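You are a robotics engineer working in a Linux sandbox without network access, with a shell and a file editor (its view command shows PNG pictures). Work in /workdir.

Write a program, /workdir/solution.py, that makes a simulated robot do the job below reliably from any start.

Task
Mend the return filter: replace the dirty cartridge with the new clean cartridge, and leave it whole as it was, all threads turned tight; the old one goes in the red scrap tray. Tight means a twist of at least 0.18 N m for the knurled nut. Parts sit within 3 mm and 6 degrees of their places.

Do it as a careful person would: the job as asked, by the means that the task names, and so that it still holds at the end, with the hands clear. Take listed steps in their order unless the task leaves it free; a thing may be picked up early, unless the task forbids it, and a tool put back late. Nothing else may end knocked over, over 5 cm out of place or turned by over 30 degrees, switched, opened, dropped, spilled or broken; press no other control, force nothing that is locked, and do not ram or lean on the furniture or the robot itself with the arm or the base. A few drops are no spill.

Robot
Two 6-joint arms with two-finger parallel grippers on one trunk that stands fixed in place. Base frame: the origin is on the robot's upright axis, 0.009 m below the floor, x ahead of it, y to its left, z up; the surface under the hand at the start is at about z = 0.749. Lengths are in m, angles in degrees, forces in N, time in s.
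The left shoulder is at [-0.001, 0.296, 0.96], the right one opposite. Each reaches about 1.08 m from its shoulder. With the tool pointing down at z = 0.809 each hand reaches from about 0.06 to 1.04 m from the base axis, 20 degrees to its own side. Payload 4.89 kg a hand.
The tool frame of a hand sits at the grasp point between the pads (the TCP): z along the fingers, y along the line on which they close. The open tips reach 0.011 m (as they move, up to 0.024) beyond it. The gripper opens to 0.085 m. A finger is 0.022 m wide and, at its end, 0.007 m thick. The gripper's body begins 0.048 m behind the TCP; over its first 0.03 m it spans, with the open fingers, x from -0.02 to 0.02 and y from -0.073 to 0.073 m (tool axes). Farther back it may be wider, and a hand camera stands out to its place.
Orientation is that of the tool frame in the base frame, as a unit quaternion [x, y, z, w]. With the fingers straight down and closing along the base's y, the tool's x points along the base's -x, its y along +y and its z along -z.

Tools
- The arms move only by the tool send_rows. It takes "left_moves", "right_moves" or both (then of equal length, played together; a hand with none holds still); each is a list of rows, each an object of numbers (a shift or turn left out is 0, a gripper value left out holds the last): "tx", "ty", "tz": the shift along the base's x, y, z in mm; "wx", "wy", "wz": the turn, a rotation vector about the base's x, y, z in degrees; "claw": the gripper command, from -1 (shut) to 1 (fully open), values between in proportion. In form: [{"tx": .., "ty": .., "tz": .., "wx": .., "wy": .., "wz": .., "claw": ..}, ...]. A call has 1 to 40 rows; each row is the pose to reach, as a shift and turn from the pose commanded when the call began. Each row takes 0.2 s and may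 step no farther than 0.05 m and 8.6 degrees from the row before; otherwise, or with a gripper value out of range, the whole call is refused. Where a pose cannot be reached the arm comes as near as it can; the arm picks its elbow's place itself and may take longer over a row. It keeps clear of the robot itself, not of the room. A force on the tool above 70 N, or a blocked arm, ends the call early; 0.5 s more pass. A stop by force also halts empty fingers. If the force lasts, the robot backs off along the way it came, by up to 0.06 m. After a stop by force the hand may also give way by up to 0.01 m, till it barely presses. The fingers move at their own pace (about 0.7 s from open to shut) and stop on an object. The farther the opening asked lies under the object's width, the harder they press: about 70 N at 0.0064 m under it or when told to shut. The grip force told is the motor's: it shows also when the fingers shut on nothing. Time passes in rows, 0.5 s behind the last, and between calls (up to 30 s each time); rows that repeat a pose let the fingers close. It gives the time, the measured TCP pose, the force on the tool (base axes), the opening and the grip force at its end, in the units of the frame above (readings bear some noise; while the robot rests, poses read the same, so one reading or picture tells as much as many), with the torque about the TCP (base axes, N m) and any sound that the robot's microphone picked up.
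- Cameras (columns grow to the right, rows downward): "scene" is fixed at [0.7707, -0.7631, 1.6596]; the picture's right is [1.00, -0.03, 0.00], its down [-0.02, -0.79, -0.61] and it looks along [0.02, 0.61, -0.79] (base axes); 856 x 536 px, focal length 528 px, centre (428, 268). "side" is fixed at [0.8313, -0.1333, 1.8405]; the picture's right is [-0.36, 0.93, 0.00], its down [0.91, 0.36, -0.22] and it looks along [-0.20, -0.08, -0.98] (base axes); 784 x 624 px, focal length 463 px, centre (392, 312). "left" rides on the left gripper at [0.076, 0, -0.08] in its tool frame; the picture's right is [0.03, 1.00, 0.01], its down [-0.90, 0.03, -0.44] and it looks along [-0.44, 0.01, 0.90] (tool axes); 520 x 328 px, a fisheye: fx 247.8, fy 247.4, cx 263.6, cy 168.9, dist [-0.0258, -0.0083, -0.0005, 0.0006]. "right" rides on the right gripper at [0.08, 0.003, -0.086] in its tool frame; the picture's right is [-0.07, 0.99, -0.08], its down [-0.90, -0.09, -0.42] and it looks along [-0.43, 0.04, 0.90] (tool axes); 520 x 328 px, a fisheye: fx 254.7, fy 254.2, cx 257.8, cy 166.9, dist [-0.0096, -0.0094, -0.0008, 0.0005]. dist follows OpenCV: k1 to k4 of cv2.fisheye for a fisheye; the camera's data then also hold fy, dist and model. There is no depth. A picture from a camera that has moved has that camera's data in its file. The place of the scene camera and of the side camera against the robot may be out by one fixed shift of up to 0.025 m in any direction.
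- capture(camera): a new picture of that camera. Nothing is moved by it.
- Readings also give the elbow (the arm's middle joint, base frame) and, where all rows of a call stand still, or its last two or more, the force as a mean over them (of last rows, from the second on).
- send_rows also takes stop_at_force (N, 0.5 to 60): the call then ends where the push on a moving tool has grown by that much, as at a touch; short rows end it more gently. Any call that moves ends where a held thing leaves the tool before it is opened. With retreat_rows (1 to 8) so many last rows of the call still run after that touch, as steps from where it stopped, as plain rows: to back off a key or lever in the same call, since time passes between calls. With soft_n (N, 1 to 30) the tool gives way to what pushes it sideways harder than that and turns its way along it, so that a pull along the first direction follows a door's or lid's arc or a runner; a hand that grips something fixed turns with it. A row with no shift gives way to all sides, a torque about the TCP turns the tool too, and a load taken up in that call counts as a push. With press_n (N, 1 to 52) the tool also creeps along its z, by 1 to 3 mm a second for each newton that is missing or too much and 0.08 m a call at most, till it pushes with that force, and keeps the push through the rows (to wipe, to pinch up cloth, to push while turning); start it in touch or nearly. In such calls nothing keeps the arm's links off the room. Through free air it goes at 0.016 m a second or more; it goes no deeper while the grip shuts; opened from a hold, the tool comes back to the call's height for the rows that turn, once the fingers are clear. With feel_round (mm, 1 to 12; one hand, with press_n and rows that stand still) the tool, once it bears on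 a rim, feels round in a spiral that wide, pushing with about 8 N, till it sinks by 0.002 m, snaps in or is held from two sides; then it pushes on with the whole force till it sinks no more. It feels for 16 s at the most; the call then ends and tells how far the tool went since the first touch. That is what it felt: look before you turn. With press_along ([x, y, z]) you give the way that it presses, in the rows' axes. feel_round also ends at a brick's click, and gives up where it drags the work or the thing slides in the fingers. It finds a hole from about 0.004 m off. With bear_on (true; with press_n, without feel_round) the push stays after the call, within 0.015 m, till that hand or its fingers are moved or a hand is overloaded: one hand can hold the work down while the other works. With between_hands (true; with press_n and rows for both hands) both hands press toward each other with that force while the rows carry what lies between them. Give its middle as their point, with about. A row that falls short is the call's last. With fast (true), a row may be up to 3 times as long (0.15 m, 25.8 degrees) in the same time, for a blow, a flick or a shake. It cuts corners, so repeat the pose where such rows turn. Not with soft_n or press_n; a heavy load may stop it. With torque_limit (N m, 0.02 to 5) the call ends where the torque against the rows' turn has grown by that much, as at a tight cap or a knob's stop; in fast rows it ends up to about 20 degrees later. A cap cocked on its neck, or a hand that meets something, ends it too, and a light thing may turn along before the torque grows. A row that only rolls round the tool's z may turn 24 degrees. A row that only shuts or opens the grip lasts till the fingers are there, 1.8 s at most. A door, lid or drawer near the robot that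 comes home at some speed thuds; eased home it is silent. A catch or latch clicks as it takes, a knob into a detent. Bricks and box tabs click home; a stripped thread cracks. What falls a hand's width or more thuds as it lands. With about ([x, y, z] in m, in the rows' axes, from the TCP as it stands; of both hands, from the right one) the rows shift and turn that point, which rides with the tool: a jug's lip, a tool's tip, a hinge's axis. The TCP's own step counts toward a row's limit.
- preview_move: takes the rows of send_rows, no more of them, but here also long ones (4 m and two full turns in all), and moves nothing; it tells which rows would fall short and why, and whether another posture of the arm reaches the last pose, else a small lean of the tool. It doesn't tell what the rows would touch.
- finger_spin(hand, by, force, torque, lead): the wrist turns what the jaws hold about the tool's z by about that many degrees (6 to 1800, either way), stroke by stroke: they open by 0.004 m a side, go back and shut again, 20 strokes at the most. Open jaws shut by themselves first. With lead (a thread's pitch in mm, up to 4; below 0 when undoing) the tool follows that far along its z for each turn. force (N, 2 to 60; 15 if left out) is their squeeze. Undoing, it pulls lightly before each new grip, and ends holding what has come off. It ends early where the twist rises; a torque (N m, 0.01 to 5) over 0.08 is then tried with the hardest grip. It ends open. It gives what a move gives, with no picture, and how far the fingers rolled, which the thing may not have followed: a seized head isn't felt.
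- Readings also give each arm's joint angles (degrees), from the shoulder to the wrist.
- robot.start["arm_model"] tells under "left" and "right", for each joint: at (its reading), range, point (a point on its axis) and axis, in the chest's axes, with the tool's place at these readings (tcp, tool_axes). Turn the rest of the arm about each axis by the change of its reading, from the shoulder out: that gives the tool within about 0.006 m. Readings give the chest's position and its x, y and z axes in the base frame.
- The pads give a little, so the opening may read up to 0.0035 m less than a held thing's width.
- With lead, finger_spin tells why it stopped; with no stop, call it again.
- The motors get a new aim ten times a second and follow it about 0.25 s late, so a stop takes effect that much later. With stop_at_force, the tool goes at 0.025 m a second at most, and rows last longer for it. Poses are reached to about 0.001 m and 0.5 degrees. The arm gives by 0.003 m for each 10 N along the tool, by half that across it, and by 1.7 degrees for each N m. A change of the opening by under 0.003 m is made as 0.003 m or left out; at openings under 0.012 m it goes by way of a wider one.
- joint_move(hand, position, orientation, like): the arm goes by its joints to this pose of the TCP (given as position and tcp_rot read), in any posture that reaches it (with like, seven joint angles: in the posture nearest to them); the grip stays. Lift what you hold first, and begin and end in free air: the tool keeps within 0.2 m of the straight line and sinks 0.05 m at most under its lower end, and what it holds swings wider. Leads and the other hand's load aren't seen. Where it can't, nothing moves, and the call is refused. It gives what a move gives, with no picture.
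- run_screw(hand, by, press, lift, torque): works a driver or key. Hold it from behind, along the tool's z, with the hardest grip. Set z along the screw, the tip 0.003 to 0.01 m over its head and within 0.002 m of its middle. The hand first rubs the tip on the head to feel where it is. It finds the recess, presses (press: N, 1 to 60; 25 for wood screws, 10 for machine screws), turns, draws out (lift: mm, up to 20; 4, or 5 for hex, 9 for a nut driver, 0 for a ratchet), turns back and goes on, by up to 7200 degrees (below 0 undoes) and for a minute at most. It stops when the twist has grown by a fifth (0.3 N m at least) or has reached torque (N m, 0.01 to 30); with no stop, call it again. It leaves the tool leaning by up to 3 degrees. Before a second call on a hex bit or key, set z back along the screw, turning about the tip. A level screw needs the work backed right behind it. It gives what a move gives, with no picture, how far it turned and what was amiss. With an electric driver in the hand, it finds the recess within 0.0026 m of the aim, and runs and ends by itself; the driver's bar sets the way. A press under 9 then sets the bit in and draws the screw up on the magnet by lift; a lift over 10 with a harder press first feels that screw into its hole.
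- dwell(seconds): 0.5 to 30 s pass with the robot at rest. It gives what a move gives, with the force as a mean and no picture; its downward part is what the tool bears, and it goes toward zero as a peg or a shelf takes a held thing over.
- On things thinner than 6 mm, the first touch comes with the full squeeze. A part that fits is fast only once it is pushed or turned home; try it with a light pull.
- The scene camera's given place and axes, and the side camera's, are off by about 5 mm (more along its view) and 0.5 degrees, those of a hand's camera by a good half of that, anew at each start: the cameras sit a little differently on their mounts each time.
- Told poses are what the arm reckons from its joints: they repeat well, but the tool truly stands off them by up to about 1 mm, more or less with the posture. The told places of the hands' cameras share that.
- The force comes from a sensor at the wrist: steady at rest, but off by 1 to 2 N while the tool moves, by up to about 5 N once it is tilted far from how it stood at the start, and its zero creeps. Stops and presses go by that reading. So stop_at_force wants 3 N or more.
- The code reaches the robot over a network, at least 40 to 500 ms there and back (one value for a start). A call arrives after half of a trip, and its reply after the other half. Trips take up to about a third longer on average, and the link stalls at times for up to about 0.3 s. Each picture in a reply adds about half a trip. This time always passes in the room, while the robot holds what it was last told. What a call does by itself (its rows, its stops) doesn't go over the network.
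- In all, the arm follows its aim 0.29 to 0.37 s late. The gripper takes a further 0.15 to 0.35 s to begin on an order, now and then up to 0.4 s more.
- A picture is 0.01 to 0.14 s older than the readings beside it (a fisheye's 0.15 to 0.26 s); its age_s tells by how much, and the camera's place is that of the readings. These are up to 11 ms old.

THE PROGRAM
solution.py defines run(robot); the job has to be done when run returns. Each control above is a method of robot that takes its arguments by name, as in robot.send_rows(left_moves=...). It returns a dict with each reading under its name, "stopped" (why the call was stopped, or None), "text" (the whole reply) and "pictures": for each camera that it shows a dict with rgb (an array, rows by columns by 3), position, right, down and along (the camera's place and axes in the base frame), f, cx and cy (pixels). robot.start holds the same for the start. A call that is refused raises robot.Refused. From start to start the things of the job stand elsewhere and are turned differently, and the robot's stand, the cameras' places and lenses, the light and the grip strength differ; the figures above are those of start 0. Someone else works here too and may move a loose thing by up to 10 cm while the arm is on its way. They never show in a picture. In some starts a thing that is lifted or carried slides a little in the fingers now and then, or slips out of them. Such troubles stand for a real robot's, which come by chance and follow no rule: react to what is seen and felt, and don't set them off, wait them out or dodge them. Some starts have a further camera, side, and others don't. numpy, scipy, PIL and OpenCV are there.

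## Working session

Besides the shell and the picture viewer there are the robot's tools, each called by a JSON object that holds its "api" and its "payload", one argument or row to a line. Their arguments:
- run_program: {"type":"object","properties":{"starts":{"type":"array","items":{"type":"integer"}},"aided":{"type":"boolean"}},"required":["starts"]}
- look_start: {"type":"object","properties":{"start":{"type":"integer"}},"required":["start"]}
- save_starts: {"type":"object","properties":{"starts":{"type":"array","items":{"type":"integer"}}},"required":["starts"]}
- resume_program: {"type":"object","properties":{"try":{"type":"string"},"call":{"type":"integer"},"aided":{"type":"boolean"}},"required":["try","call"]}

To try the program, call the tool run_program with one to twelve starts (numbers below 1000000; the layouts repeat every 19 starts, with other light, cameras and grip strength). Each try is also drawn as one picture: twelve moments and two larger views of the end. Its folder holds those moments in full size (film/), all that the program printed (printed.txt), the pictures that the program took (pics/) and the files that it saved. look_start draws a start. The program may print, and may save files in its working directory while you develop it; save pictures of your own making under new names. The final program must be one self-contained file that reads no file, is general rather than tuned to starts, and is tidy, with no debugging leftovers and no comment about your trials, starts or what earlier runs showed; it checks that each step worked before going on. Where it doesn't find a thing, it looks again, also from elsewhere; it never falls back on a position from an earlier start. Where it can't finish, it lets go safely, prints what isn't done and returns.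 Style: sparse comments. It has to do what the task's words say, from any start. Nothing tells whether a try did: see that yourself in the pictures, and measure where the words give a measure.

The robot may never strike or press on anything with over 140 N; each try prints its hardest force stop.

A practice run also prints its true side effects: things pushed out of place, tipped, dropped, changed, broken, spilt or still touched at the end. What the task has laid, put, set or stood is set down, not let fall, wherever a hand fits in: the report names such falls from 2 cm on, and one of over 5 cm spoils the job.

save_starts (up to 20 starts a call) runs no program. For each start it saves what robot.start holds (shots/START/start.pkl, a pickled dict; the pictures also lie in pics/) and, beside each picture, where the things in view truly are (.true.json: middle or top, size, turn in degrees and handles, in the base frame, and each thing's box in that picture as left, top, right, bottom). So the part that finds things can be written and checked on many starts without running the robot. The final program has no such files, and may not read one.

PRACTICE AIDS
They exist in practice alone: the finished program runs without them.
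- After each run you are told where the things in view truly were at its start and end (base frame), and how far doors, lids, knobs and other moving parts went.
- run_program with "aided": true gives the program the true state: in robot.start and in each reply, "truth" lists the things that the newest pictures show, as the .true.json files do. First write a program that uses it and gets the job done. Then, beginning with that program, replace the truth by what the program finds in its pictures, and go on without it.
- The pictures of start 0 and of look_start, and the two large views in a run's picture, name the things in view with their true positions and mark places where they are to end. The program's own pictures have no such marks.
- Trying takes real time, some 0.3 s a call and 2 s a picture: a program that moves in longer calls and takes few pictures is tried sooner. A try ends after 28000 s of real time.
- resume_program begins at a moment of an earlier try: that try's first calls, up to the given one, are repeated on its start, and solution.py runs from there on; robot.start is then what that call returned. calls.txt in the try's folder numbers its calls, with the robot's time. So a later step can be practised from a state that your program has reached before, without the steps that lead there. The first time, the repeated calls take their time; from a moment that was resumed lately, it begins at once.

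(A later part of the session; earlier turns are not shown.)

```bash
cd /workdir; cat src/35_find.py src/40_arm.py src/45_bench.py
```

```text
def board_mask(view, z):
    """The grid of a level plane, its colours, and which of its cells lie within the green board."""
    grid = plane_grid(np.array([0.85, 0.0, z]), 0.9, 4 * MM)
    pixels = view.project(grid)
    rgb = view.sample(view.smooth, pixels) * view.inside(pixels)[..., None]
    green = cv2.morphologyEx(is_green(rgb).astype(np.uint8), cv2.MORPH_OPEN, np.ones((3, 3)))
    best, most = np.zeros(green.shape, bool), 0
    for blob, _ in blobs(green, 1500)[:4]:
        whole = filled(blob)
        merit = min((is_orange(rgb) & whole).sum(), 500) * (blob.sum() / whole.sum()) ** 2
        if merit > most:
            best, most = whole, merit
    return grid, rgb, best


def spot_housing(view, z):
    """Roughly where an orange thing stands on a dark plate on the board, or None."""
    grid, rgb, board = board_mask(view, z + 0.06)
    if not board.any():
        return None
    dark = (rgb.max(2) < 0.75 * np.median(rgb[board][:, 1])) & rgb.any(2) & ~is_green(rgb) & ~is_orange(rgb)
    best, most = None, 40
    for blob, _ in blobs(is_orange(rgb), 150):
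        centre = grid[blob].mean(0)
        plate = (dark & board & (norm(grid - centre) < 0.11)).sum()
        if board[blob].mean() > 0.5 and plate / blob.sum() > 0.12 and plate > most:
            best, most = at_height(centre, z), plate
    return best


def bolt_response(view, centre, half):
    grid = plane_grid(centre, half, MM)
    pixels = view.project(grid)
    light = cv2.GaussianBlur(np.sqrt(view.sample(view.rgb.min(2), pixels) + 8), (0, 0), 1.2)
    collar = cv2.circle(np.zeros((17, 17), np.uint8), (8, 8), 8, 1)
    return np.clip(light - cv2.dilate(light, collar), 0, 3) * view.inside(pixels)


def match_bolts(view, guess, size, spread):
    """The housing's pose, up to half a turn, at which its bolt pattern meets the most bright spots."""
    half = round(spread + 0.1, 3)
    response = bolt_response(view, guess + Z * BOLT_TOP * MM * size, half)
    response = cv2.GaussianBlur(cv2.dilate(response, np.ones((7, 7))), (0, 0), 2)
    middle, span = len(response) // 2, int(spread / MM)
    best, most = None, 0
    for factor in (0.94, 1.0, 1.06):
        for yaw in range(-90, 90, 2):
            corners = np.round(Pose([0, 0, 0], turn(Z, yaw))(BOLTS * size * factor) / MM).astype(int) + middle
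            total = sum(response[y - span:y + span + 1, x - span:x + span + 1] for x, y, _ in corners)
            if total.max() > most:
                y, x = np.unravel_index(total.argmax(), total.shape)
                best, most = Pose(guess + np.array([x - span, y - span, 0]) * MM, turn(Z, yaw)), total.max()
    return best


def bolt_pixels(view, bolts, others, slack):
    """The index and exact pixel of each bolt head that shows whole within `slack` of where it is expected."""
    found = []
    for index, bolt in enumerate(bolts):
        if not view.sees(bolt + np.c_[ring(6.5 * MM, 8), np.zeros(8)], others).all():
            continue
        step = 0.25 * MM
        grid = plane_grid(bolt, slack + 8 * MM, step)
        pixels = view.project(grid)
        light = view.sample(view.rgb.mean(2), pixels)
        response = cv2.resize(bolt_response(view, bolt, slack + 8 * MM), light.shape) * (norm(grid - bolt) < slack)
        if response.max() < 1:
            continue
        distance = norm(grid - grid[response > 0.8 * response.max()].mean(0))
        high, low = np.median(light[distance < 2.5 * MM]), np.median(light[np.abs(distance - 8 * MM) < MM])
        weight = np.clip((light - low) / max(high - low, 1) * 2.5 - 0.75, 0, 1) * (distance < 7.5 * MM)
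        if 35 < weight.sum() * (step / MM) ** 2 < 110:
            found.append((index, (pixels * weight[..., None]).sum((0, 1)) / weight.sum()))
    return found


def calibrate(views, housing):
    """Solves for the housing's pose and size and the camera's mount from the bolt heads in the views."""
    def unpack(x):
        return Pose(at_height(x * MM, housing.p[2]), turn(Z, x[2])), x[3] / 100, x[4:] * MM

    def misfit(x, seen):
        pose, size, mount = unpack(x)
        errors = [x[4:7] / 10, x[7:] / 18]
        for view, found in zip(views, seen):
            view.remount(mount)
            errors += [view.project(pose(BOLTS[index] * size)) - pixel for index, pixel in found]
        return np.concatenate(errors)

    x = np.r_[housing.p[:2] / MM, housing.yaw, 98, np.zeros(6)]
    for slack in (12 * MM, 5 * MM):
        pose, size, _ = unpack(x)
        body = [(make_shape("housing", size), pose), (make_shape("cover", size), pose.shifted(Z * FLANGE_TOP * MM))]
        body += [(make_shape("nut", size), Pose(pose(np.array([side * STUD_X, 0, 69]) * MM * size)))
                 for side in (-1, 1)]
        seen = [bolt_pixels(view, pose(BOLTS * size), body, slack) for view in views]
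        x = least_squares(misfit, x, args=(seen,), loss="cauchy" if slack < 0.01 else "soft_l1", f_scale=0.5).x
    errors = misfit(x, seen)[6:].reshape(-1, 2)
    return (*unpack(x), int((norm(errors) < 1).sum()))


DOWN = turn(Y, 180)
FULL_OPEN = 0.085
ROW_KEYS = ("tx", "ty", "tz", "wx", "wy", "wz")


def pointing(yaw, lean=0.0):
    """Fingers down with the camera behind them, seen along `yaw`; `lean` swings the tips forward."""
    return turn(Z, yaw) @ turn(Y, -lean) @ DOWN


def swing_and_yaw(R):
    axis = np.cross(-Z, R[:, 2])
    swing = axis / (norm(axis) + 1e-12) * np.degrees(np.arctan2(norm(axis), -R[2, 2]))
    return swing, bearing(turn(swing, -1.0) @ -R[:, 0])


def tip_reach(opening):
    return float(np.interp(opening, [0, 0.025, 0.045, 0.065, 0.085], [0.0237, 0.0238, 0.0218, 0.0177, 0.011]))


@lru_cache(maxsize=64)
def hand_shape(opening, whole=True):
    half, tip = opening / MM / 2, tip_reach(opening) / MM
    pads = [(box(11.5, 5, 0, side * (half + 4)), tip - 40, tip + 0.5) for side in (-1, 1)]
    links = [(box(15, 14, 0, side * (half + 14)), -50, tip - 33) for side in (-1, 1)]
    body = [(box(38, 60), -80, -52)] + whole * [(box(20, 73), -78, -48), (box(38, 28, 70), -130, -72)]
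    return Shape(pads + links + body, spacing=50)


class Linkage:
    """The arm's geometry: where its links lie for a tool pose."""

    def __init__(self, start, hand):
        model = start["arm_model"][hand]
        point, across = np.array(model["point"]), np.array(model["axis"][1])
        self.base = point[0] + start["chest position"]
        self.upper_side, self.fore_side, self.wrist_side = (point[[1, 3, 5]] - point[0]) @ across
        flat = point - np.outer(point @ across, across)
        self.upper, self.fore = norm(flat[3] - flat[1]), norm(flat[4] - flat[3])
        to_tool = np.array(model["tcp"]) - point[5]
        self.knuckle = abs(to_tool @ model["axis"][5])
        self.hand = np.sqrt(to_tool @ to_tool - self.knuckle ** 2)

    def azimuth(self, point):
        d = (point - self.base)[:2]
        return bearing(d) - np.degrees(np.arcsin(np.clip(self.wrist_side / norm(d), -1, 1)))

    def solve(self, tool):
        """Gives the elbow's bend, the wrist's roll and the links as (end, end, radius), or None out of reach."""
        along = tool.R[:, 2]
        wrist = tool.p - self.hand * along
        ahead = heading(self.azimuth(wrist))
        across = np.cross(Z, ahead)
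        knuckle = np.cross(along, across)
        if norm(knuckle) < 0.4:
            return None
        knuckle /= norm(knuckle)
        inner = wrist - self.knuckle * knuckle
        out, up = (inner - self.base) @ ahead, inner[2] - self.base[2]
        cosine = (out ** 2 + up ** 2 - self.upper ** 2 - self.fore ** 2) / (2 * self.upper * self.fore)
        if not -0.9 < cosine < 1:
            return None
        bend = np.arccos(cosine)
        rise = np.arctan2(up, out) + np.arctan2(self.fore * np.sin(bend), self.upper + self.fore * cosine)
        elbow = self.base + self.upper * (ahead * np.cos(rise) + Z * np.sin(rise))
        outer = inner + across * (self.fore_side - self.wrist_side)
        cap = across * np.sign(self.wrist_side) * 0.02
        links = [(self.base + across * self.upper_side, elbow + across * self.upper_side, 0.055),
                 (elbow + across * self.upper_side + cap, elbow - cap, 0.06),
                 (elbow + across * self.fore_side, outer, 0.042), (outer - cap, inner, 0.044),
                 (inner - 0.025 * knuckle, wrist, 0.044), (wrist, tool.p - 0.09 * along, 0.044)]
        roll = np.degrees(np.arctan2(-tool.R[:, 1] @ knuckle, -tool.R[:, 0] @ knuckle))
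        return np.degrees(bend), roll, links

    def reaches(self, tool, least_bend=18.0, most_roll=164.0):
        found = self.solve(tool)
        return found is not None and found[0] > least_bend and abs(found[1]) <= most_roll

    def within_reach(self, tool):
        back = heading(bearing(self.base - tool.p))
        nearer = (tool.shifted(back * by) for by in np.arange(0, 1, 0.004))
        return next((pose for pose in nearer if self.reaches(pose, 8, 180)), tool)

    def unwound(self, tool):
        """The tool's swing and yaw, the yaw counted within the wrist's range."""
        swing, yaw = swing_and_yaw(tool.R)
        across = heading(self.azimuth(tool.backed(self.hand).p) + 90)
        middle = bearing(turn(swing, -1.0) @ np.cross(tool.R[:, 2], across))
        return swing, middle + wrap(yaw - middle)

    def way(self, start, goal, shares):
        (swing0, yaw0), (swing1, yaw1) = self.unwound(start), self.unwound(goal)
        length, angle = norm(goal.p - start.p), abs(yaw1 - yaw0) + norm(swing1 - swing0)
        return [Pose(start.p + f * (goal.p - start.p),
                     turn(swing0 + f * (swing1 - swing0), 1.0) @ pointing(yaw0 + f * (yaw1 - yaw0)))
                for f in shares(length, angle)]


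def even(length, angle):
    return np.linspace(0, 1, 2 + int(length / 0.012 + angle / 8))


def eased(length, angle, stride):
    count = int(np.ceil(max(length / stride, angle / 8.0, 0.5))) + 2
    steps = np.minimum(np.minimum(np.arange(1, count + 1), np.arange(count, 0, -1)), 3)
    return np.cumsum(steps) / steps.sum()


class Arm:
    def __init__(self, robot, hand):
        self.robot, self.hand = robot, hand
        self.reading = robot.start
        self.linkage = Linkage(robot.start, hand)
        self.mount = np.zeros(6)
        self.gains = white_balance(robot.start["pictures"][hand])

    @property
    def tool(self):
        return Pose(self.reading[self.hand + "_position"],
                    Rotation.from_quat(self.reading[self.hand + "_tcp_rot"]).as_matrix())

    @property
    def opening(self):
        return self.reading[self.hand + "_gripper_width"]

    @property
    def force(self):
        return np.array(self.reading[self.hand + "_ft_force"])

    def order(self, control, **options):
        """Calls a control that moves the arm; gives the reason if it stopped early."""
        try:
            self.reading = control(**options)
        except self.robot.Refused as why:
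            raise Setback(f"a move was refused: {why}") from why
        dbg_reply(self, {k: v for k, v in options.items() if "moves" not in k and k != "hand"})  #dbg
        return self.reading["stopped"] or ""

    def send(self, rows, **options):
        return self.order(self.robot.send_rows, **{self.hand + "_moves": rows}, **options)

    def spin(self, **options):
        return self.order(self.robot.finger_spin, hand=self.hand, **options)

    @staticmethod
    def row(shift=np.zeros(3), spin=np.zeros(3), opening=None):
        row = dict(zip(ROW_KEYS, map(float, np.r_[shift / MM, spin])))
        if opening is not None:
            row["claw"] = float(np.clip(2 * opening / FULL_OPEN - 1, -1, 1))
        return row

    def move(self, *goals, opening=None, stride=0.03):
        """Runs through the goals on straight lines; gives the reason if it was stopped."""
        origin, poses = self.tool, []
        for start, goal in zip((origin,) + goals, goals):
            if not poses or norm(goal.p - start.p) > MM or norm(rotvec(goal.R @ start.R.T)) > 0.5:
                poses += self.linkage.way(start, goal, partial(eased, stride=stride))
        while poses:
            rows = []
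            while poses and len(rows) < 40 and norm(rotvec(poses[0].R @ origin.R.T)) < 170:
                last = self.linkage.within_reach(poses.pop(0))
                rows.append(self.row(last.p - origin.p, rotvec(last.R @ origin.R.T), opening))
            origin = last
            if self.send(rows) or norm(self.tool.p - last.p) > 0.008:
                return self.reading["stopped"] or "out of reach"
        return ""

    def withdraw(self, bench_z):
        rest = at_height(self.linkage.base + X * 0.36, bench_z + 0.45)
        self.move(Pose(at_height(self.tool.p, rest[2]), DOWN), Pose(rest, DOWN))

    def settle(self, goal, tolerance=0.45 * MM):
        """Corrects by small hops, since the joints ignore the tiniest steps."""
        for _ in range(5):
            error, twist = goal.p - self.tool.p, rotvec(goal.R @ self.tool.R.T)
            if norm(error[:2]) < tolerance and abs(error[2]) < 2 * tolerance and norm(twist) < 0.35:
                return
            if norm(error) > 0.01 or norm(twist) > 3:
                stopped = self.move(goal)
            else:
                gain = 0.7 if norm(error) < 1.5 * MM else 1.0
                stopped = self.send([self.row(gain * error + Z * hop * MM, 0.7 * twist) for hop in (4, 4, 0, 0)])
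            if stopped:
                return
            tolerance += 0.07 * MM

    def feel(self, shift, force=5.0, step=2.5 * MM):
        """Moves slowly until it meets something; tells whether it was stopped."""
        count = int(np.clip(np.ceil(norm(shift) / step), 1, 39))
        rows = [self.row(shift * (k + 1) / count) for k in range(count)]
        return bool(self.send(rows + rows[-1:], stop_at_force=force))

    def grip(self, opening):
        self.send([self.row(opening=opening)] * 3)

    def look(self):
        picture = self.robot.capture(camera=self.hand)["pictures"][self.hand]
        return View(picture, self.gains, self.tool, self.mount, [(hand_shape(self.opening, False), self.tool)])


# Things beside the board are taken to rise to this height across a verge of this width.
TALLEST, VERGE = 0.28, 0.1


class Board:
    """What views from above tell of the green board and of the things that stand round it."""
    STEP = 2.5 * MM

    def __init__(self, views, centre):
        self.z = centre[2]
        self.grid = plane_grid(centre, 0.65, self.STEP)
        seen, green, plain = np.sum([self.read(view) for view in views], 0)
        patches = blobs(opened(green > 0.45 * seen, 3), 5000)
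        if not patches:
            raise Failed("the board was not found")
        corners = cv2.boxPoints(cv2.minAreaRect(np.float32(self.grid[patches[0][0]][:, :2] / MM)))
        self.beyond = Shape([(hull(corners), 0, 2000)], spacing=500).distance(Pose(np.zeros(3)), self.grid)
        beside = (self.depth(seen > 0) > 0.02) & (self.beyond > 0) & (self.beyond < 0.3)
        self.to_clutter = self.depth(~opened((plain == 0) & beside, 11))

    def read(self, view):
        seen = view.laid_out(view.uncovered(), self.grid)
        relief = cv2.morphologyEx(cv2.blur(view.tone, (3, 3)), cv2.MORPH_GRADIENT, np.ones((3, 3))).max(2)
        plain = self.depth(view.laid_out(relief < 12, self.grid) & seen) > 0.012
        grey = view.laid_out(view.smooth.min(2) > 0.8 * view.smooth.max(2), self.grid)
        return seen, seen & view.laid_out(is_green(view.smooth), self.grid), opened(plain & grey, 12)

    def depth(self, mask):
        return cv2.distanceTransform(mask.astype(np.uint8), cv2.DIST_L2, 5) * self.STEP

    def at(self, chart, points):
        cells = np.clip(np.round((points - self.grid[0, 0]) / self.STEP), 0, len(chart) - 1).astype(int)
        return chart[cells[..., 1], cells[..., 0]]

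    def inset(self, points):
        return -self.at(self.beyond, points)

    def risk(self, links):
        """Grows as the arm nears the things seen beside the board, or the space where unseen ones may stand."""
        total, shares = np.zeros(2), np.linspace(0, 1, 14)[:, None]
        for a, b, radius in links[2:]:
            points = a + shares * (b - a)
            inset, height = self.inset(points), points[:, 2] - self.z
            aside, above = np.array([self.at(self.to_clutter, points) - 0.015, inset + VERGE]), height - TALLEST
            apart = np.where(aside > 0, np.hypot(aside, np.maximum(above, 0)), above)
            apart = np.maximum(apart, (height * VERGE + inset * TALLEST) / np.hypot(VERGE, TALLEST))
            total = np.maximum(total, radius + 0.03 - apart.min(1))
        return total[0] + 0.022 * np.tanh(total[1] / 0.055)

    def spots(self, near):
        spots = self.grid[::8, ::8][self.beyond[::8, ::8] < -0.075]
        return spots[np.argsort(norm((spots - near)[:, :2]))]
```

```bash
cd /workdir; cat src/50_scene.py src/55_survey.py
```

```text
TRAY_RIM, TRAY_FLOOR, BOARD_THICKNESS = 30, 4, 8
SEATS = {"cartridge": BOWL_FLOOR, "valve": BOWL_FLOOR + CARTRIDGE_TOP - VALVE_STUB, "cover": FLANGE_TOP,
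         "nut": FLANGE_TOP + COVER_FLANGE}
# The least turn about its axis after which a thing is the same again; round things have none.
SYMMETRY = {"housing": 180, "tray": 180, "cover": 180, "valve": 60}
# The tilts, about its own x, at which a thing can rest.
RESTS = {"nut": (0, 45, 90, 180), "valve": (0, 54, 101, 180), "cartridge": (0, 90), "cover": (0, 95), "housing": (0,)}
# Roughly how many square mm a thing covers.
AREAS = {"nut": 500, "valve": 650, "cartridge": 2600, "cover": 7000, "housing": 18000, "tray": 19000}
# What a fit has to show: the least edge support and share of the thing's colour, and the greatest share of green.
LIKENESS = {"nut": (0.48, 0.15, 0.35), "valve": (0.45, 0.15, 0.35), "cartridge": (0.42, 0.1, 0.3),
            "cover": (0.48, 0.15, 0.2), "housing": (0.48, 0, 0.3)}
GOOD_FIT = 0.6


class Thing:
    def __init__(self, name, kind, shape, seat=None):
        self.name, self.kind, self.shape, self.seat = name, kind, shape, seat
        self.pose, self.rise = None, 0.0
        self.seated, self.missing, self.certain = False, True, False

    @property
    def solid(self):
        return self.shape, self.pose

    @property
    def middle(self):
        return self.pose(self.shape.middle)

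    @property
    def small(self):
        return self.kind in ("nut", "valve")

    def spin(self, pose):
        return (Z,) if self.kind in SYMMETRY or 20 < pose.tilt < 160 else ()

    def orientations(self, tilt):
        yaws = range(0, 360 if tilt % 180 else SYMMETRY.get(self.kind, 1), 15 if self.small else 10)
        rolls = (0, 30) if (self.kind, tilt) == ("valve", 54) else (0,)
        return [turn(Z, yaw) @ turn(X, tilt) @ turn(Z, roll) for yaw in yaws for roll in rolls]

    def lost(self, how):
        """Marks the thing as to be looked for; gives the setback to raise."""
        self.seated, self.missing = False, True
        return Setback(f"the {self.name} {how}")


def tray_shape(length, width):
    x, y = length / 2, width / 2
    walls = [box(1.5, y, side * (x - 1.5)) for side in (-1, 1)] + [box(x, 1.5, 0, side * (y - 1.5)) for side in (-1, 1)]
    return Shape([(box(x, y), 0, TRAY_FLOOR)] + [(wall, 0, TRAY_RIM) for wall in walls], spacing=5)


def colour_of(kind, view):
    """The pixels that have the colour by which such a thing is told from others."""
    rgb = view.smooth
    if kind in SYMMETRY:
        return is_brass(rgb) if kind == "valve" else is_orange(rgb)
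    green = is_green(rgb)
    dark = (rgb.max(2) < 0.9 * np.median(rgb[green][:, 1] if green.sum() > 500 else rgb)) & ~green & ~is_orange(rgb)
    return dark | is_cream(rgb) if kind == "cartridge" else dark


class Scene:
    """Where the things of the job are."""

    def __init__(self, board, housing, size):
        def part(name, kind, x=0.0):
            return Thing(name, kind, make_shape(kind, size), Pose(np.array([x, 0, SEATS[kind]]) * self.unit))

        self.board, self.size, self.unit = board, size, size * MM
        self.housing = Thing("filter bowl", "housing", make_shape("housing", size))
        self.tray = Thing("scrap tray", "tray", None)
        fitted = [part("near nut", "nut", -STUD_X), part("far nut", "nut", STUD_X), part("cover", "cover"),
                  part("bypass valve", "valve"), part("dirty cartridge", "cartridge")]
        self.things = [self.housing, self.tray, part("clean cartridge", "cartridge"), *fitted]
        for thing in fitted:
            thing.seated, thing.missing, thing.certain = True, False, True
        self.place(self.housing, housing)

    def __getitem__(self, name):
        return next(thing for thing in self.things if thing.name == name)

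    def place(self, thing, pose):
        thing.pose, thing.missing = pose, False
        for part in self.things:
            if thing is self.housing and part.seated:
                part.pose = pose * part.seat

    def seat(self, part):
        return self.housing.pose * part.seat

    def may_be_seated(self, thing):
        if not (thing.pose and thing.seat) or norm((thing.pose.p - self.seat(thing).p)[:2]) > 0.1:
            return False
        return not any(other.seated and norm(other.seat.p - thing.seat.p) < MM for other in self.things)

    def solids(self, *but):
        return [thing.solid for thing in self.things
                if not (thing in but or thing.missing or thing.seated and self.housing.missing)]

    def ground(self, points):
        return self.board.z - BOARD_THICKNESS * MM * (self.board.inset(points) < -3 * MM)

    @property
    def tray_half(self):
        return self.tray.shape.prisms[0][0].max(0)

    def in_tray(self, thing):
        inside = self.tray.pose.inverse()(thing.pose(thing.shape.skin))
        return bool((np.abs(inside[:, :2]) < self.tray_half).all())

    def room(self, solids, *but):
        """How far the solids stay from the bench and from the things on it."""
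        skin = np.concatenate([pose(shape.skin) for shape, pose in solids])
        low, high = skin.min(0) - 0.05, skin.max(0) + 0.05
        near = [(shape, pose) for shape, pose in self.solids(*but)
                if ((pose(shape.skin) > low) & (pose(shape.skin) < high)).all(1).any()]
        return min([(skin[:, 2] - self.ground(skin)).min()] + [gap(one, other) for one in solids for other in near])

    def link_room(self, links, *but):
        points = np.concatenate([np.linspace(a, b, 3 + int(norm(b - a) / 0.03)) for a, b, _ in links[2:]])
        low = points[points[:, 2] < self.board.z + 0.22]
        if not len(low):
            return 1.0
        apart = [low[:, 2] - self.board.z] + [shape.distance(pose, low) for shape, pose in self.solids(*but)]
        return np.min(apart) - links[-1][2]

    def plausible(self, thing, pose, support, views):
        """Whether a fit has enough edges for it, and the thing's colour rather than the board's within them."""
        counts = np.array([0, 0, 1])
        for view in views:
            inner = thing.shape.silhouette(pose, view) & view.uncovered()
            counts += [colour_of(thing.kind, view)[inner].sum(), is_green(view.smooth)[inner].sum(), inner.sum()]
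        dbg_pose(f"plausible{len(views)}", thing, pose, support, counts[:2] / counts[2])  #dbg
        edges, colour, green = LIKENESS[thing.kind]
        edges += 0.1 * (self.board.inset(pose.p) < -0.03)
        return support > edges and counts[0] >= colour * counts[2] and counts[1] < green * counts[2]

    def confirm(self, thing, view):
        """Refines the place of a thing that should be in the view; tells whether it is there."""
        if thing.seated:
            return self.confirm_seated(thing, [view])
        if thing is self.tray:
            return self.confirm_tray(view)
        starts = [thing.pose] + [thing.pose.shifted(heading(a) * 5 * MM) for a in range(0, 360, 60)]
        for tried in (starts[:1], starts):
            pose, support = best_fit(thing.shape, tried, [view], spin=thing.spin(thing.pose), others=self.solids(thing))
            if support > 0.65:
                break
        if not self.plausible(thing, pose, support, [view]):
            return False
        self.place(thing, pose)
        return True

    def confirm_seated(self, part, views):
        seat, others = self.seat(part), self.solids(part)
        rises = np.array([0, 4, 8] if part.kind == "nut" else [0]) * MM
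        starts = [seat.turned(yaw).shifted(Z * rise) for rise in rises
                  for yaw in ((0, 20, -20) if part.kind == "valve" else (0,))]
        pose, _ = best_fit(part.shape, starts, views, slide=(Z,), spin=part.spin(seat), others=others)
        closest = fit_edges(part.shape, pose, views, others=others, reaches=(2, 1.5))
        part.rise = pose.p[2] - seat.p[2]
        dbg("rise", part.rise / MM)  #dbg
        if not self.plausible(part, *closest, views) or np.abs(part.rise - rises).min() > 3.5 * MM:
            return False
        part.seated = True
        self.place(part, Pose(seat.p, pose.R))
        return True

    def confirm_tray(self, view):
        """Whether no board shows just inside the tray's outline, and no tray just outside it."""
        wrong = []
        for margin, z, test in ((-8 * MM, TRAY_RIM * MM, is_green), (10 * MM, 0, is_orange)):
            points = self.tray.pose(Shape.trace(box(*self.tray_half + margin), z, 3 * MM)[0])
            wrong.extend(test(view.sample(view.smooth, view.project(points)))[view.sees(points, self.solids())])
        dbg("tray check", len(wrong), np.mean(wrong))  #dbg
        return len(wrong) > 30 and np.mean(wrong) < 0.06

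    def hints(self, thing, view):
        """Where the view suggests the thing to be, the likeliest first: on the board or on what stands before that."""
        colour, solids = colour_of(thing.kind, view), self.solids(thing)
        middle = (thing.shape.height if thing.shape else TRAY_RIM * MM) / 2
        on_board = self.board.inset(view.on_plane(np.indices(colour.shape[::-1]).T, self.board.z)) > 6 * MM
        unknown = view.uncovered(solids)
        masks = [colour & (view.uncovered() if thing.kind == "valve" else unknown),
                 unknown & (colour | on_board & ~is_green(view.smooth))]
        found = []
        for blob, centre in (item for mask in masks for item in blobs(opened(mask, 1), 25)):
            spot, *raised = (view.on_plane(centre, self.board.z + middle + level) for level in (0, 0.065, 0.095))
            ratio = blob.sum() * (norm(spot - view.eye) / MM / view.focal[0]) ** 2 / AREAS[thing.kind]
            astray = max(-self.board.inset(spot), 0)
            cluttered = astray > 0.01 and self.board.at(self.board.to_clutter, spot) == 0
            if 0.2 < ratio < 3 and astray < 0.3 and colour[blob].mean() > 0.15 and not cluttered:
                moved = norm((spot - thing.middle)[:2]) if thing.pose else 0.0
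                perches = [p for p in raised if thing.small and any(s.distance(pose, p) < 0.025 for s, pose in solids)]
                found.append((abs(np.log(ratio)) + (astray > 0) + 5 * (astray + moved), [spot] + perches))
        return [spots for _, spots in cheapest_first(found)]

    def footholds(self, thing, spot):
        """Points on the free level surfaces round the spot."""
        flat = plane_grid(at_height(spot, 0), 0.025 + thing.shape.radius / 3, 1.5 * MM).reshape(-1, 3)
        points, solids = [flat + Z * self.ground(flat)[:, None]], self.solids(thing)
        for shape, pose in solids:
            for top in {top for _, _, top in shape.prisms if shape.radius > 0.018 and pose.tilt < 5}:
                level = flat + Z * (pose.p[2] + top)
                points.append(level[shape.distance(pose, level - Z * MM) < -0.5 * MM])
        points = np.concatenate(points)
        for shape, pose in solids:
            points = points[shape.distance(pose, points + Z * 3 * MM) > 0]
        return points

    def recognise(self, thing, spots, views):
        """Tries to make the thing out near the spots, however it may lie; gives its pose and their support."""
        if thing is self.tray:
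            return self.measure_tray(spots[0], views)
        shape, others = thing.shape, self.solids(thing)
        maps = [edge_maps(view, others, 3 if thing.small else 5) for view in views]
        grounds = [points for points in (self.footholds(thing, spot) for spot in spots) if len(points)]
        fits = []
        for tilt in RESTS[thing.kind]:
            swept = [sweep(shape, R, points, views, maps) for R in thing.orientations(tilt) for points in grounds]
            for start, _ in sorted(swept, key=lambda fit: -fit[1])[:3]:
                fits.append(fit_edges(shape, start, views, spin=thing.spin(start), others=others))
        fits.sort(key=lambda fit: -fit[1])
        dbg("fits", *[f"{p.tilt:.0f}:{s:.2f}" for p, s in fits])  #dbg
        if fits and thing.seat:
            pose, support = best_fit(shape, [start for start, _ in fits[:4]], views, slide=(X, Y, Z), spin=(X, Y, Z),
                                     others=others, reaches=(6, 5, 4, 3, 3, 2, 2, 1.5))
            dbg_pose("free", thing, pose, support)  #dbg
            if support > fits[0][1] + 0.08:
                fits = [(pose, support)]
        if fits and thing.kind == "nut" and fits[0][0].tilt < 80:
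            # A nut with its collar up shows all the edges of an upright one, and more.
            flipped = fits[0][0] * Pose(Z * sum(shape.prisms[1][1:]), turn(X, 180))
            pose, support = fit_edges(shape, flipped, views, (X, Y, Z), (X, Y), others)
            dbg_pose("flip", thing, pose, support - fits[0][1])  #dbg
            if support > fits[0][1] - 0.1:
                fits = [(pose, support)]
        return fits[0] if fits and self.plausible(thing, *fits[0], views) else (None, 0.0)

    def measure_tray(self, spot, views):
        grid = plane_grid(at_height(spot, self.board.z), 0.2, MM)
        votes = np.zeros(grid.shape[:2])
        for view in views:
            near = norm(view.on_plane(np.indices(view.rgb.shape[1::-1]).T, spot[2]) - spot) < 0.05
            red = blobs(is_orange(view.smooth) & view.uncovered(self.solids()), 500)
            for blob in [blob for blob, _ in red if near[blob].any()][:1]:
                votes += np.all([view.laid_out(filled(blob), grid + Z * z * MM) for z in (TRAY_FLOOR, TRAY_RIM)], 0)
        cells = np.float32(grid[votes >= 2][:, :2] / MM)
        if len(cells) < 0.5 * AREAS["tray"]:
            return None, 0.0
        (x, y), (length, width), yaw = cv2.minAreaRect(cells)
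        dbg("tray", x, y, length, width, yaw, len(cells) / length / width)  #dbg
        if len(cells) < 0.85 * length * width:
            return None, 0.0
        self.tray.shape = tray_shape(length, width)
        return Pose([x * MM, y * MM, self.board.z], turn(Z, yaw)), 1.0


BENCH_Z = 0.749
LOOKOUT = 0.37


def wide_views(robot, arms):
    pictures = robot.start["pictures"]
    yield from (View(pictures[name]) for name in ("scene", "side") if name in pictures)
    for arm in arms:
        arm.withdraw(BENCH_Z)
    yield View(robot.capture(camera="scene")["pictures"]["scene"])
    for arm in arms:
        for across in (0.0, 0.6, 1.2):
            arm.move(Pose([0.55, across * arm.linkage.base[1], BENCH_Z + LOOKOUT], DOWN))
            yield arm.look()
        arm.withdraw(BENCH_Z)


def look_over(arm, guess):
    ahead = arm.linkage.azimuth(guess)
    above = Pose(guess + Z * LOOKOUT, turn(Z, ahead))
    arm.move(Pose(at_height(arm.tool.p, above.p[2]), arm.tool.R), opening=FULL_OPEN)
    views = []
    for offset in ((-0.2, -0.25, 0), (0.08, -0.28, 0), (0.08, 0, 0), (-0.16, 0.27, 0), (-0.25, 0, 0), (0, 0, 0)):
        goal = Pose(above(offset), pointing(ahead))
        arm.move(arm.linkage.within_reach(goal))
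        views.append(arm.look())
    return views


def touch_board(arm, board, view, guess):
    """Feels the board's height on a bare spot well away from the filter."""
    spots = board.spots(guess)
    bare = board.at(board.depth(view.laid_out(is_green(view.smooth), board.grid)), spots)
    spot = spots[np.argmax(np.minimum(np.minimum(bare, 0.06), norm(spots - guess) - 0.1)
                           - 0.05 * norm(spots - guess) - 0.02 * norm(spots - arm.linkage.base))]
    down = Pose(spot + Z * 0.055, pointing(arm.linkage.azimuth(spot)))
    arm.move(down.shifted(Z * 0.2), down, opening=0.025)
    touched = arm.feel(-Z * 0.06)
    z = arm.tool.p[2] - tip_reach(arm.opening)
    arm.move(down.shifted(Z * 0.12))
    if not touched:
        raise Failed("the board was not felt")
    return z


def survey(arm, guess):
    """Measures the board, the filter and the hand camera's mount."""
    high = look_over(arm, guess)
    guess = at_height(guess, touch_board(arm, Board(high, guess), high[-1], guess))
    for view in high[::-1]:
        housing = match_bolts(view, guess, 0.98, 0.06)
        if housing is None:
            continue
        ahead = arm.linkage.azimuth(housing.p)
        housing, close = Pose(housing.p, turn(Z, ahead + wrap(housing.yaw - ahead, 180))), []
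        for side, lean in ((0, 0), (90, 0), (0, -25), (-90, 0)):
            yaw = housing.yaw + side
            goal = Pose(housing.p + Z * 0.17 + heading(yaw) * 0.035, pointing(yaw, lean))
            if arm.linkage.reaches(goal):
                arm.move(goal, opening=FULL_OPEN)
                close.append(arm.look())
        housing, size, arm.mount, agreeing = calibrate(high + close, housing)
        dbg("calibrated", housing.p, housing.yaw, size, arm.mount / MM, agreeing)  #dbg
        if agreeing >= 14:
            return Scene(Board(high, housing.p), housing, size), high[-1:]
    raise Failed("the filter could not be measured")


def get_ready(robot):
    """Finds the filter, draws the farther arm back and surveys the work with the nearer one."""
    arms = [Arm(robot, hand) for hand in ("right", "left")]
    for view in wide_views(robot, arms):
        guess = spot_housing(view, BENCH_Z)
        if guess is not None:
            worker, idle = sorted(arms, key=lambda arm: norm(guess - arm.linkage.base))
            idle.withdraw(BENCH_Z)
            try:
                return worker, *survey(worker, guess)
            except Failed as why:
                print(f"Looking again: {why}.")
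    raise Failed("the filter was not found")
```

```bash
cd /workdir; cat src/60_hand.py
```

```text
# For each part in mm: its width in the fingers, the tips' height over its foot, the play before they shut,
# and how far it slides along its seat.
GRIPS = {"nut": (25.3, 9.5, 14, 7.6), "cover": (23.6, 52.5, 18, 41), "valve": (23.6, 14.5, 18, VALVE_STUB),
         "cartridge": (42.8, 49, 20, FLANGE_TOP - BOWL_FLOOR)}
# The round band by which a fallen part is taken: its width, foot and top in mm.
BANDS = {"nut": (25.3, 5.4, 16.7), "cover": (55.4, 25, 45), "valve": (29.4, 9.8, 12.5), "cartridge": (42.8, 25, 60)}
# The tilts at which a part may be put down on its way back to upright.
STEADY = {"nut": (0, 90), "cover": (0,), "valve": (0, 54, 101), "cartridge": (0,)}
LEANS = (0, 10, -10, 20, -20)
# Beyond these leans the wrist or the camera would meet the board.
LEAST_LEAN, MOST_LEAN = -65, 38
PAD = 11 * MM


class Hand:
    """Moves, finds, takes and puts things with one arm."""

    def __init__(self, arm, scene):
        self.arm, self.scene, self.linkage = arm, scene, arm.linkage
        self.held, self.hold, self.rest = None, None, None
        self.bad_places, self.bad_grips = [], []

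    def measures(self, part, table=GRIPS):
        return np.array(table[part.kind]) * self.scene.unit

    def risk(self, tool):
        """The danger from things beside the board; infinite where the arm cannot work."""
        if not (self.linkage.reaches(tool) and self.linkage.reaches(tool.backed(0.06), 10, 170)):
            return np.inf
        return self.scene.board.risk(self.linkage.solve(tool)[2])

    def worry(self, tool):
        return (self.risk(tool) / 0.02) ** 2

    def room(self, tool, opening, *but):
        solids, posture = [(hand_shape(round(opening, 3)), tool)], self.linkage.solve(tool)
        if self.held and self.held not in but:
            solids.append((self.held.shape, tool * self.hold))
        return min(self.scene.room(solids, self.held, *but),
                   self.scene.link_room(posture[2], self.held, *but) if posture else 0.0)

    def check(self, stopped=""):
        part = self.held
        if part:
            part.pose = self.arm.tool * self.hold
            if self.arm.opening < 0.45 * self.measures(part)[0]:
                self.held = None
                raise part.lost("slipped out of the fingers")
        if stopped:
            raise Setback(f"the arm was stopped: {stopped}")

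    def move(self, *goals, opening=None):
        self.check(self.arm.move(*goals, opening=opening, stride=0.015 if self.held else 0.03))

    def travel(self, goal, opening=None):
        """Goes to the goal on the lowest arch that clears everything."""
        way = self.linkage.way(self.arm.tool, goal, even)
        floor = self.scene.board.z + 0.12 * any(thing.missing for thing in self.scene.things)
        floor += 0.05 * self.scene.housing.missing
        wide = max(opening or 0, self.arm.opening)
        for i, pose in enumerate(way):
            for lift in np.arange(0, 0.25, 0.01):
                way[i] = self.linkage.within_reach(pose.shifted(Z * lift))
                if way[i].p[2] > floor and self.room(way[i], wide) > 0.014:
                    break
        heights, corners = np.array([pose.p[2] for pose in way]), [0]
        while corners[-1] < len(way) - 1:
            rise = heights[corners[-1] + 1:] - heights[corners[-1]]
            steps = np.arange(1, len(rise) + 1)
            corners.append(corners[-1] + steps[np.argmax(rise / steps + 1e-6 * steps)])
        if norm(way[0].p - self.arm.tool.p) > MM:
            self.move(way[0])
        self.move(*[way[i] for i in corners[1:]], goal, opening=opening)

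    def look_at(self, spot, distance, side=0.0):
        ahead = self.linkage.azimuth(spot)
        aims = [turn(heading(ahead - 90), lean) @ pointing(ahead + side) for lean in range(0, 60, 10)]
        poses = [Pose(spot, R).backed(distance) for R in aims]
        goal = next((pose for pose in poses if self.linkage.reaches(pose)), self.linkage.within_reach(poses[3]))
        while 0.04 < self.risk(goal) < np.inf and goal.p[2] < self.scene.board.z + LOOKOUT:
            goal = goal.shifted(Z * 0.02)
        self.travel(goal, FULL_OPEN)
        return self.arm.look()

    def leads(self, thing, views):
        """Groups of spots worth a close look, from the given views and then from ever more places."""
        housing = self.scene.housing.pose
        last = at_height(thing.middle if thing.pose else housing.p, self.scene.board.z)
        for view in views:
            yield from self.scene.hints(thing, view)[:1]
        yield from self.scene.hints(thing, self.look_at(last, 0.3))[:1]
        if thing.pose:
            yield [last + thing.shape.middle]
        if thing.pose and thing.seat and norm(last - housing.p) < 0.25:
            for side in (1, -1):
                yield [housing([u, side * v, 0.02]) for u in (-0.08, -0.027, 0.027, 0.08) for v in (0.02, 0.07)]
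        for u, v, side in ((0.1, 0.08, 60), (-0.12, 0.05, -60), (0.3, 0, 0), (0, -0.15, 120), (0, 0.15, -120)):
            view = self.look_at(last + housing.R @ [u, v, 0], 0.34, side)
            yield from self.scene.hints(thing, view)[:3]

    def find(self, thing, views=()):
        scene, tried, before = self.scene, [], thing.pose
        best, most = None, 0.0

        def close_views(spot, distance):
            return [self.look_at(spot, distance, side) for side in (-110, 110, 0)]

        if scene.may_be_seated(thing) and scene.confirm_seated(thing, close_views(scene.seat(thing).p, 0.11)):
            thing.certain = True
            return
        for spots in self.leads(thing, views):
            centre = np.mean(spots, 0)
            if norm(centre - self.linkage.base) > 1.2 or any(norm(centre - old) < 0.012 for old in tried):
                continue
            tried.append(centre)
            distance = 0.23 if not thing.seat or scene.board.inset(centre) < -0.05 else 0.115 if thing.small else 0.13
            pose, support = scene.recognise(thing, spots, close_views(centre, distance))
            if support > most:
                best, most = pose, support
            if most > GOOD_FIT:
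                break
        if best is None:
            raise Failed(f"the {thing.name} was not found")
        if before and best.tilt < 20:
            change = best.yaw - before.yaw
            best = best.turned(wrap(change, SYMMETRY.get(thing.kind, 1)) - change)
        thing.certain = bool(before) and norm(best.p - before.p) < 3 * MM
        scene.place(thing, best)

    def expect(self, thing, view):
        certain, thing.certain = thing.certain, False
        if not self.scene.confirm(thing, view) and not certain:
            raise thing.lost("is not where it should be")

    def regard(self, part):
        view = self.arm.look()
        if part.seated:
            self.expect(self.scene.housing, view)
        self.expect(part, view)

    def top_grip(self, part, yaw, lean):
        """The tool's pose in the part's frame."""
        width, tips, _, _ = self.measures(part)
        bite, R = (part.shape.height - tips) / 2, pointing(yaw, lean)
        pinch = Z * (tips + bite + 4 * MM * abs(np.sin(np.radians(lean))))
        return Pose(pinch, R).backed(tip_reach(width) - bite)

    def choose_grip(self, part, leans):
        """The best grip from above at the first lean that allows one, or None."""
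        scene, options = self.scene, []
        width, _, play, _ = self.measures(part)
        for (rank, lean), yaw in product(enumerate(leans), range(0, 360, 60 if part.kind in SYMMETRY else 15)):
            grip = self.top_grip(part, yaw, lean)
            veer = abs(wrap(part.pose.yaw + yaw - scene.housing.pose.yaw))
            options.append((rank + veer / 100 + 20 * self.risk(part.pose * grip), grip))
        beside = [thing for thing in scene.things if part.seated and (thing.seated or thing is scene.housing)]
        for least in (5 * MM, 2 * MM, 0):
            for _, grip in cheapest_first(options):
                tool = part.pose * grip
                if self.room(tool, width + play, part) > 0 and self.room(tool, width + play, part, *beside) > least:
                    return grip
        return None

    def band_grip(self, part, pose, R, change):
        """The tool pose that covers most of the band while the tips clear the ground, before and after the change."""
        width, foot, top = self.measures(part, BANDS)
        band, corners = pose(np.linspace(Z * foot, Z * top, 9)), pose(np.concatenate(part.shape.corners))
        tips = band[4] + plane_grid(np.zeros(3), 0.012, MM)[..., [0, 2, 1]].reshape(-1, 3) @ R.T
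        inside = (band - tips[:, None]) @ R
        merit = np.minimum(PAD - np.abs(inside[..., 0]), -inside[..., 2]).clip(None, 7 * MM).mean(1)
        for up in (Z, change[2]):
            clear = tips @ up - PAD * abs(R[:, 0] @ up) - (corners @ up).min()
            merit += 20 * np.minimum(clear, 1.2 * MM) + 0.2 * np.minimum(clear, 4 * MM)
        return Pose(tips[merit.argmax()], R).backed(tip_reach(width))

    def swings(self, part, pose, shifting):
        """Hand attitudes for a part that lies badly, each with its cost and the swing that rights the part further."""
        tilt, span = pose.tilt * (pose.tilt > 20), MOST_LEAN - LEAST_LEAN
        changes = [0] if shifting else [tilt - rest for rest in STEADY[part.kind] if 20 < tilt - rest < span]
        for change, skew in product(changes, range(0, 360, 15)):
            if change and skew and tilt < 170:
                continue
            askew = abs(wrap(skew, 180)) + abs(wrap(skew, 90)) if 0 < tilt < 170 else 0
            yaw = bearing(pose.R[:, 2]) + skew
            for side, share in product((0, 180) if change else (0,), np.linspace(0, 1, 3 + int(span - change) // 12)):
                R = pointing(yaw, (-MOST_LEAN if side else LEAST_LEAN) + share * (span - change)) @ turn(Z, side)
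                worry = self.worry(Pose(pose(part.shape.middle), R).backed(0.018))
                cost = askew / 40 + (tilt - change) / 60 + side / 300 + abs(2 * share - 1) * (1 - change / span)
                yield cost + worry, R, turn(heading(yaw - 90), change)

    def regrasps(self, part, pose, shifting):
        """The grips that are free, best first, each with the attitude in which to put the part down again."""
        opening = self.measures(part, BANDS)[0] + self.measures(part)[2]
        for cost, R, swing in cheapest_first(self.swings(part, pose, shifting)):
            tool = self.band_grip(part, pose, R, swing)
            way = [tool, tool.backed(0.02)] + [tool.backed(0.05).shifted(Z * lift) for lift in (0, 0.03, 0.06)]
            if (all(norm(bad.p - tool.p) > 0.03 or norm(rotvec(bad.R @ R.T)) > 25 for bad in self.bad_grips)
                    and all(self.room(step, opening, part) > 0 for step in way)
                    and gap((hand_shape(opening), tool), (part.shape, pose)) > 0):
                yield cost, pose.inverse() * tool, swing @ pose.R if pose.tilt > 20 else turn(Z, pose.yaw)

    def reach_round(self, part, grip, width):
        """Brings the open fingers round the part; gives the part's pose in the tool frame."""
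        self.travel((part.pose * grip).backed(0.05), width + self.measures(part)[2])
        self.regard(part)
        goal = part.pose * grip
        self.arm.settle(goal.backed(0.029 - grip.inverse()(part.shape.skin)[:, 2].min()))
        along = goal.R[:, 2]
        self.arm.feel(along * ((goal.p - self.arm.tool.p) @ along))
        short = (goal.p - self.arm.tool.p) @ goal.R
        dbg("round", part.name, short / MM, swing_and_yaw(goal.R), "risk", round(self.risk(goal), 3))  #dbg
        if norm(short) > 3.5 * MM:
            self.bad_grips.append(goal)
            self.move(self.arm.tool.backed(0.05))
            raise part.lost("could not be reached round")
        return grip.inverse().shifted(short * [1, 0, 1])

    def take(self, part, hold, least, most):
        """Checks that the shut fingers have the part, and draws it clear."""
        dbg("take", part.name, self.arm.opening, least, most, hold.p)  #dbg
        if not least < self.arm.opening < most:
            self.bad_grips.append(self.arm.tool)
            self.let_go(part)
            raise part.lost("did not come between the fingers")
        way = Z * (self.measures(part)[3] + 6 * MM) if part.seated else -0.035 * self.arm.tool.R[:, 2]
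        self.held, self.hold, self.rest = part, hold, turn(Z, (self.arm.tool * hold).yaw)
        part.seated = False
        self.check("the part sticks" if self.arm.feel(way, 55, 5 * MM) else "")

    def pick(self, part, leans=LEANS):
        """Takes a part from above, first standing it up or moving it into the open if need be."""
        for count in range(7):
            grip = self.choose_grip(part, leans) if part.pose.tilt < 20 else None
            if grip:
                width = self.measures(part)[0]
                hold = self.reach_round(part, grip, width)
                self.arm.grip(0)
                return self.take(part, hold, width - 2.5 * MM, width + 2.5 * MM)
            self.rearrange(part, 3 + 3 * count)
        raise Failed(f"the {part.name} could not be stood up")

    def rearrange(self, part, shift_cost):
        """Takes a part as it lies and puts it down more upright, or else shifts it into the open."""
        least, plan = np.inf, None
        for shifting in (False, True):
            for cost, grip, rest in islice(self.regrasps(part, part.pose, shifting), 4):
                cost += shifting * shift_cost
                cost += self.parking_place(part, grip.inverse(), rest, least - cost)[0]
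                if cost < least - 0.01:
                    least, plan = cost, (grip, rest)
        if plan is None or part.seated:
            raise Failed(f"the {part.name} lies where the hand cannot take it")
        dbg("regrasp", part.pose.tilt, round(Pose(Z, plan[1]).tilt))  #dbg
        width = self.measures(part, BANDS)[0]
        hold = self.reach_round(part, plan[0], width)
        self.arm.grip(0)
        self.take(part, hold, 0.5 * width, width + 8 * MM)
        self.rest = plan[1]
        self.park()
        part.missing = True
        self.find(part)

    def regard_held(self, view):
        """Measures whether the part has sunk in the fingers or, if that fits far better, slid in any other way."""
        part, tool = self.held, self.arm.tool
        across, hinge, along = tool.R.T
        starts = [part.pose, part.pose.shifted(-Z * 4 * MM)]
        sunk = best_fit(part.shape, starts, [view], slide=(Z,))
        slid = best_fit(part.shape, starts, [view], slide=(across, along), spin=(hinge,))
        pose, support = slid if slid[1] > max(sunk[1] + 0.2, GOOD_FIT) and not part.small else sunk
        dbg_pose("held", part, pose, sunk[1], slid[1], (pose(part.shape.middle) - part.middle) @ tool.R / MM)  #dbg
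        if support > 0.35 and norm(pose.p - part.pose.p) > 2 * MM:
            self.hold = tool.inverse() * pose

    def tool_for(self, pose):
        return pose * self.hold.inverse()

    def hover(self, pose, height):
        self.travel(self.tool_for(pose).shifted(Z * height))
        view = self.arm.look()
        self.regard_held(view)
        return view

    def lower(self, pose, force=5.0):
        """Lowers the held part until it bears; gives how far above the pose that was."""
        goal = self.tool_for(pose)
        self.arm.feel(Z * (goal.p[2] - self.arm.tool.p[2] - 8 * MM), force)
        self.check()
        dbg("lowered", self.held.name, (self.arm.tool.p - goal.p) / MM, swing_and_yaw(goal.R), "risk", round(self.risk(goal), 3))  #dbg
        return self.arm.tool.p[2] - goal.p[2]

    def let_go(self, part):
        width, _, play, _ = self.measures(part)
        self.held = None
        self.arm.grip(max(self.arm.opening, width) + play)
        self.move(self.arm.tool.backed(0.05))

    def set_down(self, pose):
        part = self.held
        self.move(self.tool_for(pose).shifted(Z * 0.012))
        if self.lower(pose, 4) > 8 * MM:
            self.move(self.arm.tool.shifted(Z * 0.02))
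            self.bad_places.append((part.shape, pose))
            for thing in self.scene.things:
                thing.missing |= thing is not part and not thing.seated and thing is not self.scene.housing
            raise Setback(f"something is in the way of the {part.name}")
        part.pose = Pose(at_height(part.pose.p, pose.p[2]), pose.R)
        self.let_go(part)

    def free_poses(self, part, rest):
        """Poses on the board, apart from the other things, each with a cost that favours near and roomy ones."""
        scene, spots = self.scene, self.scene.board.spots(part.middle)
        others = [thing.solid for thing in scene.things if thing is not part] + self.bad_places
        for yaw in range(-150, 181, 30):
            R = turn(Z, yaw) @ rest
            origins = part.shape.rested(R, spots)
            rim = hull((part.shape.skin @ R.T)[:, :2])
            outlines = origins[:, None] * [1, 1, 0] + np.c_[rim, np.full(len(rim), scene.board.z + 7 * MM)]
            gaps = np.min([shape.distance(pose, np.concatenate([outlines, (outlines + spots[:, None]) / 2], 1))
                           for shape, pose in others], (0, 2))
            for origin, apart in zip(origins[gaps > 0.022], gaps[gaps > 0.022]):
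                cost = norm((origin - part.pose.p)[:2]) / 0.15 + abs(yaw) / 300 + max(0.055 - apart, 0) / 0.02
                yield cost, Pose(origin, R)

    def parking_costs(self, part, grip, pose):
        """Ever closer lower bounds on the cost of putting the part down so and taking it again."""
        cost = self.worry(pose * grip)
        yield cost
        if 20 < pose.tilt < 170:
            yield cost + min(option[0] for option in self.swings(part, pose, False))
        else:
            yield cost + self.worry(Pose(pose(part.shape.middle), pointing(self.linkage.azimuth(pose.p))).backed(0.02))
        if self.room((pose * grip).shifted(Z * 0.009), 0.06, part) < 0.009:
            yield np.inf
        if pose.tilt > 20:
            yield cost + next(self.regrasps(part, pose, False), [np.inf])[0]

    def parking_place(self, part, hold, rest, least=np.inf):
        """The cheapest pose in which to put down a part so held, with its cost."""
        best = None
        for cost, pose in cheapest_first(self.free_poses(part, rest)):
            if cost >= least:
                break
            for more in self.parking_costs(part, hold.inverse(), pose):
                if cost + more >= least:
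                    break
            else:
                least, best = cost + more, pose
        return least, best

    def park(self):
        _, pose = self.parking_place(self.held, self.hold, self.rest)
        if pose is None:
            raise Failed(f"there is no room to put the {self.held.name} down")
        self.hover(pose, 0.02)
        self.set_down(pose)

    def insert(self, yaw=0.0):
        """Lowers the held part, turned by the yaw, onto its seat or its stud, feeling round for the way in."""
        part, scene = self.held, self.scene
        travel = self.measures(part)[3]
        thread = travel if part.kind == "nut" else 0.0
        self.expect(scene.housing, self.hover(scene.seat(part).turned(yaw), travel + 0.025))
        seat, height = scene.seat(part).turned(yaw).shifted(Z * thread), travel - thread
        for radius, angle in [(0, 0), (0, 0)] + [(r, a) for r in (1.2, 2.4) for a in range(0, 360, 60)]:
            aim = seat.shifted(heading(seat.yaw + angle) * radius * MM)
            self.arm.settle(self.tool_for(aim).shifted(Z * (height + 5 * MM)))
            height = self.lower(aim)
            if height < 4.5 * MM:
                return
        self.arm.feel(Z * (travel - height + 0.01), 30)
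        raise Setback(f"the {part.name} does not go onto its seat")
```

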